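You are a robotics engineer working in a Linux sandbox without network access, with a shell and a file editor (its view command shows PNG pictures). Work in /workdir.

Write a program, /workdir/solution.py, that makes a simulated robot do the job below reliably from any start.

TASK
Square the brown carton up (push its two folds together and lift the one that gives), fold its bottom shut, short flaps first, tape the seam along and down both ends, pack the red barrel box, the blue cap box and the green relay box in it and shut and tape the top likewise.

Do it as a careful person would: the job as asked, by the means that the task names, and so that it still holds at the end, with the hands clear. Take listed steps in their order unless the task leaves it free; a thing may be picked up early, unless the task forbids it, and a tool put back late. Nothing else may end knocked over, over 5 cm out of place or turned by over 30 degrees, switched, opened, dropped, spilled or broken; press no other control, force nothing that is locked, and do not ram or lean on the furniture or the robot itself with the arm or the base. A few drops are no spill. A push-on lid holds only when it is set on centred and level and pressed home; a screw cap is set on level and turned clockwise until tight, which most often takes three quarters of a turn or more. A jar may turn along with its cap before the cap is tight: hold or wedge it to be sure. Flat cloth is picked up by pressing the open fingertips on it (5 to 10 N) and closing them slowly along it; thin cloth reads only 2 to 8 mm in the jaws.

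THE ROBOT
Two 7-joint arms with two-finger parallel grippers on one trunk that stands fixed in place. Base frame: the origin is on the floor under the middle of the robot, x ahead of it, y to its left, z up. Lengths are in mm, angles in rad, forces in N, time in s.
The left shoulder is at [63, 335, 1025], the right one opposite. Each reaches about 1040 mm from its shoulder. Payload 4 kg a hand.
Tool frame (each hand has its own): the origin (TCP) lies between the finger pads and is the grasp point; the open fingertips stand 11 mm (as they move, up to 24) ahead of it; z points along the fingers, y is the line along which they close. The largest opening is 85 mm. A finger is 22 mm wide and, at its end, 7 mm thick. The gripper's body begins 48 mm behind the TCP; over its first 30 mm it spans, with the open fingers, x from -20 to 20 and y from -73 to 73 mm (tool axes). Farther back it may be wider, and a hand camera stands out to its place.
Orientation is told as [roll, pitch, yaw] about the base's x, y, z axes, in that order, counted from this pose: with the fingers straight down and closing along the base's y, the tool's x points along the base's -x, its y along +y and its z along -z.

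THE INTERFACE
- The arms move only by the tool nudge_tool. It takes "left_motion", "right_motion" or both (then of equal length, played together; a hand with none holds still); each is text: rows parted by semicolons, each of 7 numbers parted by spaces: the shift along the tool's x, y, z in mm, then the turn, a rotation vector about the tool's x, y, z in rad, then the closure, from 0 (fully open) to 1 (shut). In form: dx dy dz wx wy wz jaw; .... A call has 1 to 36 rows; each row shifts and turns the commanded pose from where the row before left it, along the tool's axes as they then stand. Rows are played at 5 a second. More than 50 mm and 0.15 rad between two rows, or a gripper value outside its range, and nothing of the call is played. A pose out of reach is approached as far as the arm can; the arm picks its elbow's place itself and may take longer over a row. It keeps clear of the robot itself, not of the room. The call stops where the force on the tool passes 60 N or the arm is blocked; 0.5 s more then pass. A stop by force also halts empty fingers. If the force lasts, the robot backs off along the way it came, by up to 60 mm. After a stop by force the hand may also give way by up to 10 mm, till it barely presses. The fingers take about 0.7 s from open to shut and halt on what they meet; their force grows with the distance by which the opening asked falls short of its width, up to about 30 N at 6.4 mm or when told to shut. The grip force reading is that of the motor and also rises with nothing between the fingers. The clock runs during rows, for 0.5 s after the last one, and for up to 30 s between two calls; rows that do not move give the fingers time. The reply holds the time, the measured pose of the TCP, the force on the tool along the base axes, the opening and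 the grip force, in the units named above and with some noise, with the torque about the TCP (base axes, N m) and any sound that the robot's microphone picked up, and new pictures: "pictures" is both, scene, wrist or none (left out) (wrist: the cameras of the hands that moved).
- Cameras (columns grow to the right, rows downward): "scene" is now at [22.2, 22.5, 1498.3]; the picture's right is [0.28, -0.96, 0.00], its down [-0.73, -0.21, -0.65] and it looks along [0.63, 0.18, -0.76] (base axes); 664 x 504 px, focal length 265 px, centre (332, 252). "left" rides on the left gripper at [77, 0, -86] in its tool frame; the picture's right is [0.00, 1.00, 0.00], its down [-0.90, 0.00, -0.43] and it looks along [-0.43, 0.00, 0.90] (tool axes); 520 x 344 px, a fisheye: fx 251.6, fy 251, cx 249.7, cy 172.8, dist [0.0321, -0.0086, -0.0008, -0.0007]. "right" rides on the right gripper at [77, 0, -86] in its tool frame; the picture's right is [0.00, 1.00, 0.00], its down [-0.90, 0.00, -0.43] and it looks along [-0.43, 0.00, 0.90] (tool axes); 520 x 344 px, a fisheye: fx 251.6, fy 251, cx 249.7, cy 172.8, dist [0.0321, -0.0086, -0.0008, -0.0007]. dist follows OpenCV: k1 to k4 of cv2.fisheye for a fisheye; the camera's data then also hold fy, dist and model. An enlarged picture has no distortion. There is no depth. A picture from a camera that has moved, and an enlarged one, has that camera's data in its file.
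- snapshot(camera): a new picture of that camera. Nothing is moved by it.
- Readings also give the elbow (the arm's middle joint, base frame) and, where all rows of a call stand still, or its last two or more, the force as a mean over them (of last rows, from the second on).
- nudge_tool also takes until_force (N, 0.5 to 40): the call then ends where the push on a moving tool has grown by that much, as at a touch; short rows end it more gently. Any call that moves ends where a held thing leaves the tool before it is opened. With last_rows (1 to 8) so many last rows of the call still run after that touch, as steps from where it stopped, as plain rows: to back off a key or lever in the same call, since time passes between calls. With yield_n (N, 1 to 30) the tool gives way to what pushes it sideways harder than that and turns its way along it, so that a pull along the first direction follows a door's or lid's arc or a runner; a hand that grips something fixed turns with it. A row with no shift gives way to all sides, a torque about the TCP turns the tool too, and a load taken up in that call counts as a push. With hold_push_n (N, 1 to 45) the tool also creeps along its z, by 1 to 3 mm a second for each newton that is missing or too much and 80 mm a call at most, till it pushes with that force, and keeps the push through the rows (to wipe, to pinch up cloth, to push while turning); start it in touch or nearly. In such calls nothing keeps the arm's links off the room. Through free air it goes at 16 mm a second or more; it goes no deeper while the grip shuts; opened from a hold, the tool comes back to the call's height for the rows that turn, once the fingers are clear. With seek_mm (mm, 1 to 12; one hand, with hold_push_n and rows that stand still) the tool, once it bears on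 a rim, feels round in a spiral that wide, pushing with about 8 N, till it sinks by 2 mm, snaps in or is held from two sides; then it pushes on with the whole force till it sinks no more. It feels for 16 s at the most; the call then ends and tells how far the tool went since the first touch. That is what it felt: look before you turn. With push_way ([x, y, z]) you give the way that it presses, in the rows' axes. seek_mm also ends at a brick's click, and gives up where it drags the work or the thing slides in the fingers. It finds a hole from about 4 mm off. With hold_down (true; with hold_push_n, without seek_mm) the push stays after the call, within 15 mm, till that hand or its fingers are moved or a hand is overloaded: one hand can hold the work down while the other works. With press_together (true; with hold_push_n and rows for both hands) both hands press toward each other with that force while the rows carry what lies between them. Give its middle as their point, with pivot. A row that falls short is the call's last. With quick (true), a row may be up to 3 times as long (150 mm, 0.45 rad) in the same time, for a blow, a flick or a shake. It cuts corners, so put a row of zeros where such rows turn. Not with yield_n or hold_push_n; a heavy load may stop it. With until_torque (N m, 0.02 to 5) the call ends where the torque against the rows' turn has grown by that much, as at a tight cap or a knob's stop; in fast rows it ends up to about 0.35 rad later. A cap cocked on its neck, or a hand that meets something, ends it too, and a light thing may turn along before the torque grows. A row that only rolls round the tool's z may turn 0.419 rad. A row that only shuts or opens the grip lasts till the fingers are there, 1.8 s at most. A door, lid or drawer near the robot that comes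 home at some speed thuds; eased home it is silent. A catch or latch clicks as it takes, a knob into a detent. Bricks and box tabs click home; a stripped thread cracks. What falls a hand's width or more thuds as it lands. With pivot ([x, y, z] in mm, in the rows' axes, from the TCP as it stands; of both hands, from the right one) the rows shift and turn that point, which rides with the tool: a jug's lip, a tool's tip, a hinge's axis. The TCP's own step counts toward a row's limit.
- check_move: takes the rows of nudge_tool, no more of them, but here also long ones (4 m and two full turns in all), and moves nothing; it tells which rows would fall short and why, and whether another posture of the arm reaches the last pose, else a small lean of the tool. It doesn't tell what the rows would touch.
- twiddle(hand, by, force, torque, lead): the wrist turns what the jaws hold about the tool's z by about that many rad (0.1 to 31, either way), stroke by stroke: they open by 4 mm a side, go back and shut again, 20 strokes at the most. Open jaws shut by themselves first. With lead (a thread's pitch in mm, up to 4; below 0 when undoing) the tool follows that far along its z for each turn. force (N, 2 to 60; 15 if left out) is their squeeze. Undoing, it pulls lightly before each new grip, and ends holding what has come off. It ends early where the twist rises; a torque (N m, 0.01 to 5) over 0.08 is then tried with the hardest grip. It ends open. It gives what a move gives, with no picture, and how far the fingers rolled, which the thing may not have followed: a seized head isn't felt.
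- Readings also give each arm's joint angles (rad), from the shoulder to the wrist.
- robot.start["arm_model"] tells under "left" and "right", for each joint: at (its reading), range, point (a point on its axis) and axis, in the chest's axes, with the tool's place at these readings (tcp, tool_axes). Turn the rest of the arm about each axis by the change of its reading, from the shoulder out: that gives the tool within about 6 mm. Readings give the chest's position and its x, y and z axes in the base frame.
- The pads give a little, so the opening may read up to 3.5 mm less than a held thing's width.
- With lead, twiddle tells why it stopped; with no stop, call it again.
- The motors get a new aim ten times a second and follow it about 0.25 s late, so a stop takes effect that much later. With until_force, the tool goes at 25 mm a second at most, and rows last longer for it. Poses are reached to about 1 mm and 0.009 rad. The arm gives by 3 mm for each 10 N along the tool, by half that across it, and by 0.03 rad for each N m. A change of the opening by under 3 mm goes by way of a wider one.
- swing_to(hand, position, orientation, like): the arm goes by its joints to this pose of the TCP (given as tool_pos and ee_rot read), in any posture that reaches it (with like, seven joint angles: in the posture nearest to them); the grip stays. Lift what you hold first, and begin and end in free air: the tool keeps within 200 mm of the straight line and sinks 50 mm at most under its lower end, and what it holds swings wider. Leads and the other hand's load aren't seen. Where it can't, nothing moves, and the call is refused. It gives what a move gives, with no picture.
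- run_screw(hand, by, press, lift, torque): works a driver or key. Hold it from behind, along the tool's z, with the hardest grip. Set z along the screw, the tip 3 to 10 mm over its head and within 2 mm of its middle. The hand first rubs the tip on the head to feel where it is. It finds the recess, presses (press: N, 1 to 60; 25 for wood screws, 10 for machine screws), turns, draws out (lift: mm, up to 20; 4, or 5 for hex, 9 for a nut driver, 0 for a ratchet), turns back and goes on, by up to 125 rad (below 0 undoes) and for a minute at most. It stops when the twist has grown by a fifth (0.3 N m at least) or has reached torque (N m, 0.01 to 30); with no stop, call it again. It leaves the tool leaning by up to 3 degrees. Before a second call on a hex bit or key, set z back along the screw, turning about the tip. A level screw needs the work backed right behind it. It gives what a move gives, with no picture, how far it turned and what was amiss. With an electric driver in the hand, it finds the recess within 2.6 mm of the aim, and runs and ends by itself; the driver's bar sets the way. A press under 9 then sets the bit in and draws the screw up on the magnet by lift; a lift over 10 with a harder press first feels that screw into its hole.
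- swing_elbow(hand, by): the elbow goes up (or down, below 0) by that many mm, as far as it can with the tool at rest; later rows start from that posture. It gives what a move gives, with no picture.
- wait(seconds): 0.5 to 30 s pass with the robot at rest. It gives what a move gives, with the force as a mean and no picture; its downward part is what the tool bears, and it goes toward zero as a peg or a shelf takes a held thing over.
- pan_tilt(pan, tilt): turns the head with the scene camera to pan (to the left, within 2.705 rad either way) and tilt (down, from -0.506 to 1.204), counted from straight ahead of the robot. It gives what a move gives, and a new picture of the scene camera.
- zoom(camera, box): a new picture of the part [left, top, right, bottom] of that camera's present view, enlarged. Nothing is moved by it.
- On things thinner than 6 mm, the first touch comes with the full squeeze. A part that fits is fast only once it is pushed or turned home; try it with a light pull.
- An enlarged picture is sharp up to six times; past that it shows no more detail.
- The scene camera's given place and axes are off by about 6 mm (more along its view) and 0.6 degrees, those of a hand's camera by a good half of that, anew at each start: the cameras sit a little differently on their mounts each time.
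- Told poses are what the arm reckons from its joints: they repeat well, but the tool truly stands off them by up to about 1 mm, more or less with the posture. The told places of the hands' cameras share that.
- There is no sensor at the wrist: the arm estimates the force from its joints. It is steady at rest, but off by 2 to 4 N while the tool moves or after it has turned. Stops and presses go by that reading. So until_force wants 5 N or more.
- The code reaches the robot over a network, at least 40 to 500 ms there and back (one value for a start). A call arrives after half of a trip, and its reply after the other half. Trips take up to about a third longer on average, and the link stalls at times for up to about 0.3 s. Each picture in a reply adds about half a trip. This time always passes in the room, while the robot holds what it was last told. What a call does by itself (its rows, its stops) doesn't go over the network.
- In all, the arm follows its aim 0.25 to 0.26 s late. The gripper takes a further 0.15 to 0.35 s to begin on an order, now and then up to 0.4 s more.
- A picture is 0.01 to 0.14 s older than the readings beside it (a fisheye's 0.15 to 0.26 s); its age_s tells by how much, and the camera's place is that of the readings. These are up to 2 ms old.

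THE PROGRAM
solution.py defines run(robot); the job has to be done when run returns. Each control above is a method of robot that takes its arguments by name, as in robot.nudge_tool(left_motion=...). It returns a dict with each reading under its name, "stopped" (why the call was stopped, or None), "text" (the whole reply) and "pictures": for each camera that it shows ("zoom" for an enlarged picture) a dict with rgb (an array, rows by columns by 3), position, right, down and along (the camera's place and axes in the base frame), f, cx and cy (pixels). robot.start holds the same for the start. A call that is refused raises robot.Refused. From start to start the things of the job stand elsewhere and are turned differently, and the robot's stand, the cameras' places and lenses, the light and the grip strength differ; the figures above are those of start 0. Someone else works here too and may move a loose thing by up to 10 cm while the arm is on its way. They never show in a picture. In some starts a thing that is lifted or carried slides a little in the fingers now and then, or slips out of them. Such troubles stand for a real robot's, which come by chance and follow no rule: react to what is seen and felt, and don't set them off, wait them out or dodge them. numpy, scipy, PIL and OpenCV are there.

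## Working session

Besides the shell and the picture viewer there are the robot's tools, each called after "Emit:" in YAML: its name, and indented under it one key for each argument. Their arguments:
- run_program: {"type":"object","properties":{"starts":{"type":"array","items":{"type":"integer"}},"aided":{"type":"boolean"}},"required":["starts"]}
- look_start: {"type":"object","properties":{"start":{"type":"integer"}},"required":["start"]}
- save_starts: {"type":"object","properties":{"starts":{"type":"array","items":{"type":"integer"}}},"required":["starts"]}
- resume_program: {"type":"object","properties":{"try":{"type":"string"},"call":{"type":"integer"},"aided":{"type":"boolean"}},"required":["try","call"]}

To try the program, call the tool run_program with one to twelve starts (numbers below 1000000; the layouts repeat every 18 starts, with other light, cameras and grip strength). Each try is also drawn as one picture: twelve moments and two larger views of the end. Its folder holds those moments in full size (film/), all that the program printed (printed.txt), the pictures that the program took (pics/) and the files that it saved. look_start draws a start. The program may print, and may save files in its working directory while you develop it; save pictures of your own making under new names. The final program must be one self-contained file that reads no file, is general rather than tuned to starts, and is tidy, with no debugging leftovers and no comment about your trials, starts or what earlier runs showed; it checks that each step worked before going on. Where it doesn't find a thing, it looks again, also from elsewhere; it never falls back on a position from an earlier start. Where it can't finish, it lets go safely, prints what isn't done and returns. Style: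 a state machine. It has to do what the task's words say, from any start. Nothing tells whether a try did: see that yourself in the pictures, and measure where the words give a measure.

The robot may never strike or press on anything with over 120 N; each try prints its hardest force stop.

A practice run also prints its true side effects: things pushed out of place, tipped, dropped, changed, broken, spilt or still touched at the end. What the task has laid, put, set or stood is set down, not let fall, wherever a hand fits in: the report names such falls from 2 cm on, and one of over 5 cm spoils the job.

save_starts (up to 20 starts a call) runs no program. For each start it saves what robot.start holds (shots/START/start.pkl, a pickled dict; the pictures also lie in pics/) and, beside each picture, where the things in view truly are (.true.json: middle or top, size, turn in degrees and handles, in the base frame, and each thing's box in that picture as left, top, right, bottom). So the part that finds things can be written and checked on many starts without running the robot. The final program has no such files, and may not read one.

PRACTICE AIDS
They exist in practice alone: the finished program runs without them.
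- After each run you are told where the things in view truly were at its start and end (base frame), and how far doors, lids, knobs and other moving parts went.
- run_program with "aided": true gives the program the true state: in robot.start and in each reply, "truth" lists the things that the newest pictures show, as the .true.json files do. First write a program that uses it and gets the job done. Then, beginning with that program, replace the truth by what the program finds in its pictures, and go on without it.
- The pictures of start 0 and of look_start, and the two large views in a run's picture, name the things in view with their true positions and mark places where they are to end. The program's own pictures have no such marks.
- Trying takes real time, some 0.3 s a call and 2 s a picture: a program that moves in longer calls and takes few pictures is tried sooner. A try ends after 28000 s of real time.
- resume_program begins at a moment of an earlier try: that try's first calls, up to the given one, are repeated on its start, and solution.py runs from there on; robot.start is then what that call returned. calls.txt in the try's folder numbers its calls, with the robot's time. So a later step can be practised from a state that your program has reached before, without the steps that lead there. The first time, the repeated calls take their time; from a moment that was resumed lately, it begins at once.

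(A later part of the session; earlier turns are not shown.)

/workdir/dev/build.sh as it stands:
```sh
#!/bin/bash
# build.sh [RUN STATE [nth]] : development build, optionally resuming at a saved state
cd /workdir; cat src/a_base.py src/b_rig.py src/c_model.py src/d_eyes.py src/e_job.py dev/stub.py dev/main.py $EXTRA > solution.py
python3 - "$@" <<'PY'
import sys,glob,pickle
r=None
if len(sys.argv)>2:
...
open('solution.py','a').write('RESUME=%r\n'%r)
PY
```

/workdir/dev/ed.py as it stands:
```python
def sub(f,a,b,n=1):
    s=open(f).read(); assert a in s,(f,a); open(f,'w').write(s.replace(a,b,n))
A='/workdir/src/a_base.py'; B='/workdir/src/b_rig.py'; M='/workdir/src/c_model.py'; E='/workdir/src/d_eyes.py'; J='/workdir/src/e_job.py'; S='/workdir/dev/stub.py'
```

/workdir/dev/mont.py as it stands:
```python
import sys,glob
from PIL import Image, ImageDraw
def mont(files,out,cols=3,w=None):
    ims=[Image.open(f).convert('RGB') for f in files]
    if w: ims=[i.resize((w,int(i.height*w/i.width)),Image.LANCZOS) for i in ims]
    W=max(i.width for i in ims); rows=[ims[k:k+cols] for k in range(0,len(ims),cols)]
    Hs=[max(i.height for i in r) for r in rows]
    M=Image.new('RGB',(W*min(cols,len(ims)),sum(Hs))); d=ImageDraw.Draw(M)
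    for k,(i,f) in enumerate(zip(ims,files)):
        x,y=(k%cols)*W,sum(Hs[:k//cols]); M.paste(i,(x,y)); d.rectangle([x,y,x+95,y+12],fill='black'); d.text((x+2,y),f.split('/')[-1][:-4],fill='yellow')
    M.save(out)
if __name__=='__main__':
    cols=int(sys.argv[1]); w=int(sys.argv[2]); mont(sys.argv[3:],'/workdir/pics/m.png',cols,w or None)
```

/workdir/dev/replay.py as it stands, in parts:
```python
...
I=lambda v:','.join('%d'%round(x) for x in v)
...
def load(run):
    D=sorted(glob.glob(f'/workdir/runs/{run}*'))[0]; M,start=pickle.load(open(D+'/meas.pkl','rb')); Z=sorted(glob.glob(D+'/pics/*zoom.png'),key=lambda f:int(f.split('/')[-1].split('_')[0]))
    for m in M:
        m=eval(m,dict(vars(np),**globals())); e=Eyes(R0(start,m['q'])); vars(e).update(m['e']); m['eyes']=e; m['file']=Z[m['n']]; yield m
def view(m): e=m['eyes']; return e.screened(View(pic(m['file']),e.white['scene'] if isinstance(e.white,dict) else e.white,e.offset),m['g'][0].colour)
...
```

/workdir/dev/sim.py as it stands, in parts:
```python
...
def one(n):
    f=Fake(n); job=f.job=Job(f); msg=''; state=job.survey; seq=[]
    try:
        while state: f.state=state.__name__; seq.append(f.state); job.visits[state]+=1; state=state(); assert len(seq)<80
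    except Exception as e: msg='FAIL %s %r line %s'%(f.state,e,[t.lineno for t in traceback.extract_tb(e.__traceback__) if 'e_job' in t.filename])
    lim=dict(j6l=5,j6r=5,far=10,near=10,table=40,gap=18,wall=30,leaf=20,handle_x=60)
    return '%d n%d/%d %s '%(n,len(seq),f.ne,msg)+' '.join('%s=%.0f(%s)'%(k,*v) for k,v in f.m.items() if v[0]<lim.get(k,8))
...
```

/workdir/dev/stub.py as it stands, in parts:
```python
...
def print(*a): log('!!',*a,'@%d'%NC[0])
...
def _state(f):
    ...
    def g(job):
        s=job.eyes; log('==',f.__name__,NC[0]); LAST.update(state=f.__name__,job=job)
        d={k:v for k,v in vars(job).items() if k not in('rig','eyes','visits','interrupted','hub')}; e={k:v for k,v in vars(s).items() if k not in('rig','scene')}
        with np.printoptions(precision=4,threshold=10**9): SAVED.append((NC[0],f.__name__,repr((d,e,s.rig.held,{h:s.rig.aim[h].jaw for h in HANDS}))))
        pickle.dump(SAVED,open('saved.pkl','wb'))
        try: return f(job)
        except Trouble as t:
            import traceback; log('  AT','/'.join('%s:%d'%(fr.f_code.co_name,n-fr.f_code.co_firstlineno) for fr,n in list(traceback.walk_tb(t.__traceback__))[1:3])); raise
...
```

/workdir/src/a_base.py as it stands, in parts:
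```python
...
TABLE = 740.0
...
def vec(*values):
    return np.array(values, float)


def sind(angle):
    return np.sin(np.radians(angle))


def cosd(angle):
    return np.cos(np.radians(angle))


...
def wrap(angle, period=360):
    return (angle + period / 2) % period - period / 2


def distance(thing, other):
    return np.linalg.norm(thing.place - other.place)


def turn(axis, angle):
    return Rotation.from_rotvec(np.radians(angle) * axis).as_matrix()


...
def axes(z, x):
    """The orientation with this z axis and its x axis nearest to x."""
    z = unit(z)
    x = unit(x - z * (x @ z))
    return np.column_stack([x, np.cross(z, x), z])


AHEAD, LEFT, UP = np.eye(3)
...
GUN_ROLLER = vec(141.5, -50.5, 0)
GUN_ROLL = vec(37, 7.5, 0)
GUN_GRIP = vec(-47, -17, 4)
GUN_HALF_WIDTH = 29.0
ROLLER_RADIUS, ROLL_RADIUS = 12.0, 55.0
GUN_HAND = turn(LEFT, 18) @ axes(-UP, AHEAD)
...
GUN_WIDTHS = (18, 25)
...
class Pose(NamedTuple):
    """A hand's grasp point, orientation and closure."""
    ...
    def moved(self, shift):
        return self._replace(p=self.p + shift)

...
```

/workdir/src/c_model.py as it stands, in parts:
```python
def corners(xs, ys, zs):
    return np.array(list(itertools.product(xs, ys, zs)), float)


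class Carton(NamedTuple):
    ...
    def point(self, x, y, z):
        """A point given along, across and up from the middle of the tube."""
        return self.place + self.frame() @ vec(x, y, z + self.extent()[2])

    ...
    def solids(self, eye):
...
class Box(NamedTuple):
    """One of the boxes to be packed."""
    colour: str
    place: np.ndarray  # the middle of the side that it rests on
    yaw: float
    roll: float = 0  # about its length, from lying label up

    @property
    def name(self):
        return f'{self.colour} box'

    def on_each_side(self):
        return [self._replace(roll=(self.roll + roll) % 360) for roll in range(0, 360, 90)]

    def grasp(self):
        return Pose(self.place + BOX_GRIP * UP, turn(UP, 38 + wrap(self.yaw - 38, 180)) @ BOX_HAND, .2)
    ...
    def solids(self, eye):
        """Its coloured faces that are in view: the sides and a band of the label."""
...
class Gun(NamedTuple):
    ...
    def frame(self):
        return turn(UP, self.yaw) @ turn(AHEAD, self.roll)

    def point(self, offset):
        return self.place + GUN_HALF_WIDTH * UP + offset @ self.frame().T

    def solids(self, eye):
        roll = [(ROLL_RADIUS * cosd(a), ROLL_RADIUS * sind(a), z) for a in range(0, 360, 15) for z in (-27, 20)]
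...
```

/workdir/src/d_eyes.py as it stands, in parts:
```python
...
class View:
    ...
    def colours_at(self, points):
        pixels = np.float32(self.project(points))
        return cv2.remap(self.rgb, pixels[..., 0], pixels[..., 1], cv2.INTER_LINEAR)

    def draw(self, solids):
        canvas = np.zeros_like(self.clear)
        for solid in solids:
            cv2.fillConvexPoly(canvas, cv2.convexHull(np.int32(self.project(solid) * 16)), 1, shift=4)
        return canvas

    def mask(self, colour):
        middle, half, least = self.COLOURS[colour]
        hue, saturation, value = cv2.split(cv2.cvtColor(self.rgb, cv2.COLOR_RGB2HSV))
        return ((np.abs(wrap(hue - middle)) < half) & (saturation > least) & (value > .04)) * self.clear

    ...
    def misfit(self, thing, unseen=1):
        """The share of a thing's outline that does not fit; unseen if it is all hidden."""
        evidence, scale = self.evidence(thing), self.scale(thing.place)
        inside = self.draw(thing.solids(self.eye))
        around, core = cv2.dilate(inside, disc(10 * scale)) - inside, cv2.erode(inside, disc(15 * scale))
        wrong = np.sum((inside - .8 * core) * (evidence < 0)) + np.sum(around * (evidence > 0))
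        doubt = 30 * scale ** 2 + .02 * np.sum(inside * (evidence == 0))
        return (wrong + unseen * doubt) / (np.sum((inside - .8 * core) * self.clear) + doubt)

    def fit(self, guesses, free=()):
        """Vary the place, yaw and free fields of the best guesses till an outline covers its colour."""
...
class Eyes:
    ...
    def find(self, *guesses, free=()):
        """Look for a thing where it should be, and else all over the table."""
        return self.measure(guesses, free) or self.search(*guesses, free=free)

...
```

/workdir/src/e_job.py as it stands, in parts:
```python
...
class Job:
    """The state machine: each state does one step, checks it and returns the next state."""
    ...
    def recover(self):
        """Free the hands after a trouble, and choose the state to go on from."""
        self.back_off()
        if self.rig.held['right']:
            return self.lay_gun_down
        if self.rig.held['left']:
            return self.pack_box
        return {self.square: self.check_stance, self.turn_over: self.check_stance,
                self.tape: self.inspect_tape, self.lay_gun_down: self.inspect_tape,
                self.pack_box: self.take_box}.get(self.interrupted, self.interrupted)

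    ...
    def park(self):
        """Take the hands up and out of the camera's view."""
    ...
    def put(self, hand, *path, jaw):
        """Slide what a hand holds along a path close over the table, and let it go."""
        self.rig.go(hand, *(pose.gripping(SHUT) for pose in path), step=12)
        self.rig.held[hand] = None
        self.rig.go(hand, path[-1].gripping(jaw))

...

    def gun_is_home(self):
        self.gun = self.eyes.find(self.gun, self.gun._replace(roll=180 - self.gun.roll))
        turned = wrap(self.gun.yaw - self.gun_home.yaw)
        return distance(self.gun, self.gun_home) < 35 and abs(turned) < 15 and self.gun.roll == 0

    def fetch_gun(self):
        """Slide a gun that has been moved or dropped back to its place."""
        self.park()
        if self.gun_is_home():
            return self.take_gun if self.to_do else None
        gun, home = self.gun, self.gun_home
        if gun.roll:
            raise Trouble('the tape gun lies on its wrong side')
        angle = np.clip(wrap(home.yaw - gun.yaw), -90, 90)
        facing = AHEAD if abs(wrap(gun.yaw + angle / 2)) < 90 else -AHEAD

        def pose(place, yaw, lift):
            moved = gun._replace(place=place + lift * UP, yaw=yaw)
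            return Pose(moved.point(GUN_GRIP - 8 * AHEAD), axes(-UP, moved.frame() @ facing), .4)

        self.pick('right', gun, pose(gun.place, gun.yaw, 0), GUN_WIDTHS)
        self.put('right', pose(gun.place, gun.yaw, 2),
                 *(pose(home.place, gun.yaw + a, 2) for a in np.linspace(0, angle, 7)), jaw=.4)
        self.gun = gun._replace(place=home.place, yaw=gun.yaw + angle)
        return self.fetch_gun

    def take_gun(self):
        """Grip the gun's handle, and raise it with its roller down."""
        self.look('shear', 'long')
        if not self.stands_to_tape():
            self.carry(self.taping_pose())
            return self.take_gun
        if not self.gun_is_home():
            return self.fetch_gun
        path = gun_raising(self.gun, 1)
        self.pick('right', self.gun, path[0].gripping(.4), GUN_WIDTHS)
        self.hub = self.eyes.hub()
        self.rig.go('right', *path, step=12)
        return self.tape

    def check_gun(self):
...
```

View /workdir/pics/m.png

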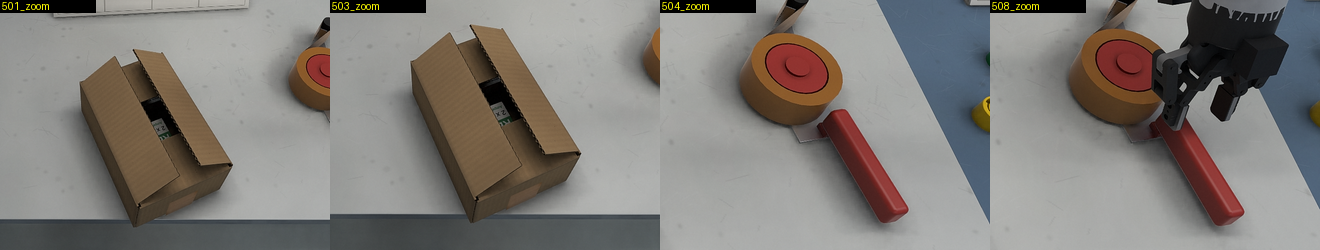

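```bash
cd /workdir && tail -5 runs/052*/trace.txt | sed -E 's/ l p[^|]*\|//' | cut -c1-200; ls runs/052*/ runs/052*/film runs/052*/pics | grep -v json | tr '\n' ' '; grep -E "take_gun:11" runs/051_start14/trace.txt runs/047_start7/trace.txt runs/051_start5/trace.txt -h | sed -E 's/ l p[^|]*\|//' | cut -c1-140; cat runs/052*/printed.txt | tail -3; python3 dev/mont.py 3 500 $(ls runs/052*/film/*.png | tail -4 | head -3)
```

```text
457 nudge_t take_gun:5 t1079 r p404,-406,796 q-72,96,-82,170,56,124,-26 F-1,0,-3 w22| C340,-10,790 y23 t90 Bt=53  
458 nudge_t take_gun:5 t1081 r p400,-366,825 q-74,101,-86,160,38,136,-29 F-2,0,-3 w22| C340,-10,790 y23 t90 Bt=53 Ft=53  
459 nudge_t take_gun:5 t1082 r p403,-331,853 q-76,106,-87,153,21,144,-34 F-1,0,-3 w22| C340,-10,790 y23 t90 Bt=53 Ft=53  
460 nudge_t take_gun:5 t1084 r p410,-302,879 q-79,112,-90,149,6,149,-42 F-1,1,-3 w22| C340,-10,790 y23 t90 Bt=53 Ft=53  
461 nudge_t take_gun:5 t1086 r p423,-282,902 q-83,117,-90,148,-9,149,-48 F-2,-1,1 w0| C340,-7,790 y22 t90 Bt=53 Ft=53  
runs/052_start14/: calls.txt film film.png log.txt meas.pkl pics printed.txt saved.pkl solution.py trace.txt  runs/052_start14/film: 00_0s.png 01_44s.png 02_82s.png 03_113s.png 04_174s.png 05_260s.png 06_367s.png 07_533s.png 08_731s.png 09_859s.png 10_1009s.png 11_1086s.png  runs/052_start14/pics: 501_zoom.png 502_scene.png 503_zoom.png 504_zoom.png 508_zoom.png 516_zoom.png 178 nudge_t take_gun:11 t434 r p476,-265,967 q-81,117,-46,167,-90,158,-31 F-2,-1,-2 w22| C344,-24,864 y-154 t90 Bb=53 Fb=50  
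179 nudge_t take_gun:11 t435 r p490,-278,984 q-91,123,-47,186,-111,152,-28 F-2,-1,-1 w22| C344,-24,864 y-154 t90 Bb=53 Fb=50  
459 nudge_t take_gun:11 t1086 r p425,-280,905 q-61,101,-42,149,-42,159,-16 F-1,1,0 w0| C341,0,790 y19 t90 Bt=53 Ft=53  stopped in row 27 (ri
516 nudge_t take_gun:11 t1192 r p418,-287,898 q-60,98,-43,150,-36,157,-13 F-2,0,1 w0| C347,-8,790 y21 t90 Bt=53 Ft=52  stopped in row 26 (ri
555 nudge_t take_gun:11 t1256 r p475,-264,966 q-81,117,-47,168,-89,157,-30 F-1,-2,-3 w22| C347,-8,790 y21 t90 Bt=53 Ft=52  
556 nudge_t take_gun:11 t1257 r p489,-277,984 q-91,123,-48,186,-111,152,-28 F-1,0,-3 w22| C347,-8,790 y21 t90 Bt=53 Ft=52  
175 nudge_t take_gun:11 t419 r p475,-265,967 q-82,118,-47,167,-89,158,-31 F0,1,-5 w22| C336,-12,864 y-154 t90 Bb=53 Fb=52  
176 nudge_t take_gun:11 t420 r p490,-278,984 q-91,123,-48,186,-110,153,-28 F0,2,-4 w22| C336,-12,864 y-154 t90 Bb=53 Fb=52  
176 nudge_t take_gun:11 t501 r p527,-265,966 q-62,116,-24,150,-107,176,-32 F-2,2,-3 w22| C400,-14,864 y-162 t90 Bb=53 Fb=53  
177 nudge_t take_gun:11 t503 r p541,-278,983 q-70,120,-27,172,-128,172,-32 F-1,3,-3 w22| C400,-14,864 y-162 t90 Bb=53 Fb=53  
452 nudge_t take_gun:11 t1257 r p528,-264,967 q-64,118,-30,150,-104,173,-34 F-2,3,-3 w22| C401,-4,790 y15 t90 Bt=53 Ft=53  
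453 nudge_t take_gun:11 t1259 r p543,-278,984 q-73,120,-32,171,-126,168,-34 F0,2,-4 w22| C401,-4,790 y15 t90 Bt=53 Ft=53  
```

View /workdir/pics/m.png

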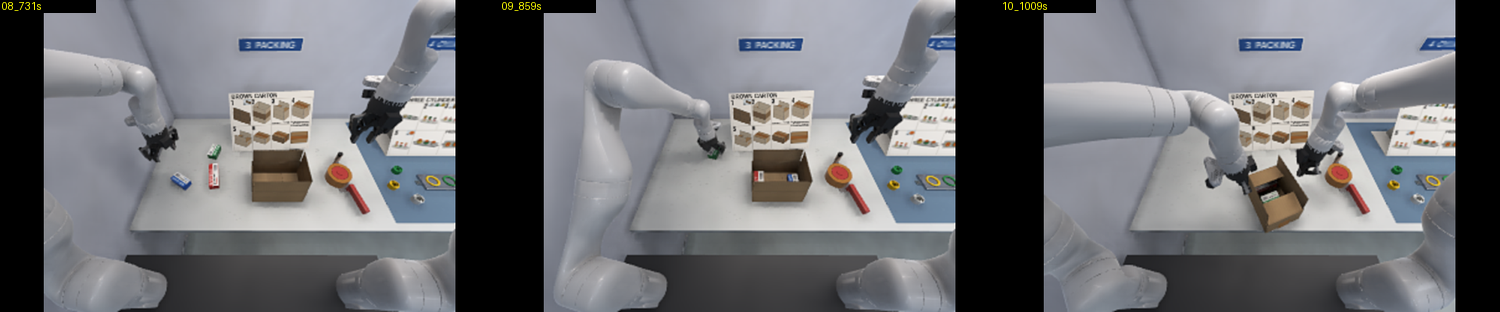

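```bash
cd /workdir; cat > /tmp/a.py <<'E'
exec(open('dev/replay.py').read())
ims=[]
for run,z,up in (('051_start15',55,0),('051_start10',50,1)):
  for m in load(run):
    if isinstance(m['r'],Gun) and (up or m['r'].roll):
        v=view(m); t=m['t']; xs=np.arange(-170,170,.5); ys=np.arange(80,-80,-.5)
        P=t.point(np.stack(np.meshgrid(xs,ys)+(np.zeros((len(ys),len(xs))),),-1)); P[...,2]=TABLE+z
        im=np.uint8(np.clip(v.colours_at(P)*190,0,255))
        for x in range(-150,151,50): im[:,int((x+170)*2)]=(0,255,255)
        for y in (-50,0,50): im[int((80-y)*2)]=(0,255,255)
        ims.append(im); print(t); break
Image.fromarray(np.hstack(ims)).save('pics/m.png')
E
python3 /tmp/a.py
```

```text
Gun(place=array([ 660., -230.,  740.]), yaw=np.float64(-124.00000000000001), roll=180)
Gun(place=array([ 659., -381.,  740.]), yaw=np.float64(9.999999999999988), roll=0)
```

View /workdir/pics/m.png

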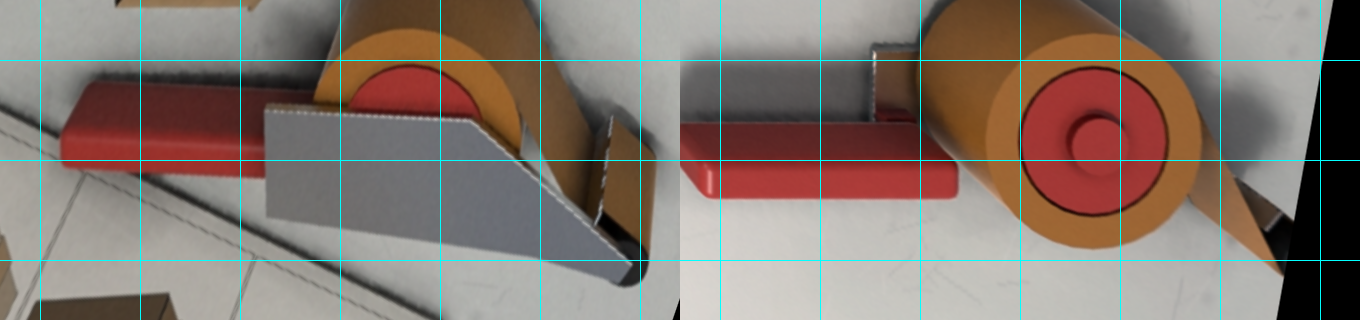

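```bash
cd /workdir && python3 - <<'E'
exec(open('dev/ed.py').read())
sub(A,"GUN_HALF_WIDTH = 29.0\n","GUN_HEEL = vec(-128, -17, 0)\nGUN_PLATE = vec((-38, 27, -28), (65, 20, -28), (146, -58, -28), (-38, -28, -28))\nGUN_HALF_WIDTH = 29.0\n")
sub(M,"""        return turn(UP, self.yaw) @ turn(AHEAD, self.roll)

    def point(self, offset)""","""        return turn(UP, self.yaw) @ turn(LEFT, -self.roll / 36) @ turn(AHEAD, self.roll)

    def point(self, offset)""")
sub(M,"    roll: float = 0\n\n    colour, name = 'orange","    roll: float = 0  # 180 if it is upside down\n\n    colour, name = 'orange")
sub(M,"""        return [self.point(GUN_ROLL + roll), self.point(corners((-151, -30), (-26, -8), (-16, 10)))]
""","""        strip = np.array([(x, y, z) for x, y in ((85, -17), (130, -56)) for z in (-26, 20)])
        return [self.point(part) for part in (GUN_ROLL + roll, strip, corners((-152, -30), (-26, -8), (-15, 12)))]
""")
s=open(E).read()
s=s.replace("self.draw(thing.solids(self.eye))","self.shape(thing)")
s=s.replace("    def mask(self, colour):",'''    def shape(self, thing):
        """Where the picture should have the thing's colour."""
        shape = self.draw(thing.solids(self.eye))
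        if isinstance(thing, Gun) and thing.roll:
            shape &= 1 - self.draw([thing.point(GUN_PLATE)])
        return shape

    def mask(self, colour):''')
open(E,'w').write(s)
s=open(J).read()
a=s.index("    def gun_is_home"); b=s.index("    def take_gun")
s=s[:a]+'''    def gun_is_home(self):
        self.gun = self.eyes.find(self.gun, self.gun._replace(roll=180 - self.gun.roll))
        return distance(self.gun, self.gun_home) < 30 and abs(wrap(self.gun.yaw - self.gun_home.yaw)) < 12

    def fetch_gun(self):
        """Slide a gun that has been moved or dropped back to its place."""
        self.park()
        if self.gun_is_home():
            return self.flip_gun if self.gun.roll else self.take_gun if self.to_do else None
        gun, home = self.gun, self.gun_home
        angle = np.clip(wrap(home.yaw - gun.yaw), -100, 100)
        facing = AHEAD if abs(wrap(gun.yaw + angle / 2)) < 80 else -AHEAD

        def pose(place, yaw, lift):
            grip = gun._replace(place=place, yaw=yaw).point(GUN_GRIP - 13 * AHEAD)
            return Pose(vec(*grip[:2], TABLE + 31 + lift), turn(UP, yaw) @ axes(-UP, facing), .4)

        self.pick('right', gun, pose(gun.place, gun.yaw, 0), GUN_WIDTHS)
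        self.put('right', pose(gun.place, gun.yaw, 2),
                 *(pose(home.place, gun.yaw + a, 2) for a in np.linspace(0, angle, 7)), jaw=.4)
        self.gun = gun._replace(place=home.place, yaw=gun.yaw + angle)
        return self.fetch_gun

    def flip_gun(self):
        """Stand an upside-down gun on its roller, turn it round and lay it hub up.

        The end of its handle swivels between the fingers.
        """
        gun, length = self.gun, (GUN_ROLLER - GUN_HEEL)[0]

        def pose(foot, yaw, pitch):
            lean = np.interp(pitch, (0, 50, 130, 180), (0, -40, 40, 0))
            R = turn(UP, yaw) @ turn(LEFT, lean) @ axes(-UP, AHEAD)
            height = GUN_HALF_WIDTH * abs(cosd(pitch)) + (length + ROLLER_RADIUS) * sind(pitch)
            return Pose(foot + turn(UP, yaw) @ vec(-length * cosd(pitch), 0, height) - 9 * R[:, 2], R, .4)

        first, yaw = vec(*gun.point(GUN_HEEL + length * AHEAD)[:2], TABLE), wrap(gun.yaw)
        foot = vec(660, gun.place[1] + 25, TABLE)
        self.pick('right', gun, pose(first, yaw, -2.3), GUN_WIDTHS)
        self.put('right', pose(first, yaw, 2), *(pose(foot, yaw, a) for a in np.linspace(2, 90, 12)),
                 *(pose(foot + 15 * UP, a, 90) for a in np.linspace(yaw, -155, 3)),
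                 *(pose(foot, -155, a) for a in np.linspace(90, 180, 10)), jaw=.4)
        return self.fetch_gun

'''+s[b:]
s=s.replace("        if not self.gun_is_home():\n","        if not self.gun_is_home() or self.gun.roll:\n")
s=s.replace("                self.pack_box: self.take_box}","                self.flip_gun: self.fetch_gun, self.pack_box: self.take_box,\n                self.look_inside: self.take_box}")
open(J,'w').write(s)
E
cat > /tmp/a.py <<'E'
exec(open('dev/replay.py').read())
for run in sorted(glob.glob('runs/051*')+glob.glob('runs/047*')):
    seen=set()
    for m in load(run[5:]):
        if isinstance(m['r'],Gun) and m['who']=='measure' and m['t'] and m['r'].roll not in seen:
            seen.add(m['r'].roll); v=view(m); r=v.fit([m['r']]); print(run[14:],r.roll,I((r.place-m['t'].place)[:2]),'%.1f %.2f;'%(r.yaw-m['t'].yaw,v.misfit(r)),end=' ')
            if '15' not in run: break
E
python3 /tmp/a.py
cat > dev/x_g.py <<'E'


def lay_out(self):
    self.eyes.known.pop('brown',None) if 0 else None
    pick=self.pick
    self.pick=lambda h,t,g,w: pick(h,t,g.moved(11*UP),w)
    self.flip_gun(); self.pick=pick; self.to_do=[]
    return self.fetch_gun
Job.square=_state(lay_out)
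E
EXTRA=dev/x_g.py dev/build.sh
cat > /tmp/b.py <<'E'
import sys; sys.argv=['x']; __name__='x'
exec(open('/workdir/dev/sim.py').read())
def lay_out(self):
    self.gun=self.gun._replace(roll=180); self.flip_gun(); return None
Job.square=lay_out
for n in (0,7,8,10,4): print(one(n))
E
echo; python3 /tmp/b.py
```

```text
0 0 -2,1 -0.1 0.17; 1 0 -3,2 0.2 0.12; 10 0 0,0 -0.1 0.17; 2 0 2,1 0.4 0.15; 4 0 0,3 0.1 0.12; 7 0 1,1 0.4 0.12; 10 0 -1,2 0.2 0.17; 11 0 3,3 0.7 0.15; 12 0 -1,1 0.3 0.12; 13 0 2,1 0.6 0.14; 14 0 0,2 0.2 0.12; 15 0 0,0 0.3 0.12; 15 180 -9,-1 -3.8 0.27; 16 0 -1,2 0.3 0.13; 17 0 1,0 0.2 0.12; 5 0 1,1 0.2 0.11; 6 0 1,1 0.4 0.13; 8 0 -1,3 -0.3 0.15; 9 0 1,3 0.2 0.11; 
0 n4/1  gap=13(survey:221)
7 n4/1  gap=16(survey:221)
8 n3/1  gap=14(survey:221) wall=27(survey:128)
10 n4/1  
4 n4/1  gap=17(survey:221)
```

```bash
cd /workdir && cat dev/build.sh && cat dev/x_g.py && wc -l src/*
```

```text
#!/bin/bash
# build.sh [RUN STATE [nth]] : development build, optionally resuming at a saved state
cd /workdir; cat src/a_base.py src/b_rig.py src/c_model.py src/d_eyes.py src/e_job.py dev/stub.py dev/main.py $EXTRA > solution.py
python3 - "$@" <<'PY'
import sys,glob,pickle
r=None
if len(sys.argv)>2:
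    d=sorted(glob.glob('runs/%s*'%sys.argv[1]))[0]; S=[s for s in pickle.load(open(d+'/saved.pkl','rb')) if s[1]==sys.argv[2]][int(sys.argv[3]) if len(sys.argv)>3 else 0]; r=pickle.dumps(S); print(d,'call',S[0])
open('solution.py','a').write('RESUME=%r\n'%r)
PY


def lay_out(self):
    self.eyes.known.pop('brown',None) if 0 else None
    pick=self.pick
    self.pick=lambda h,t,g,w: pick(h,t,g.moved(11*UP),w)
    self.flip_gun(); self.pick=pick; self.to_do=[]
    return self.fetch_gun
Job.square=_state(lay_out)
  122 src/a_base.py
  223 src/b_rig.py
  116 src/c_model.py
  292 src/d_eyes.py
  644 src/e_job.py
 1397 total
```

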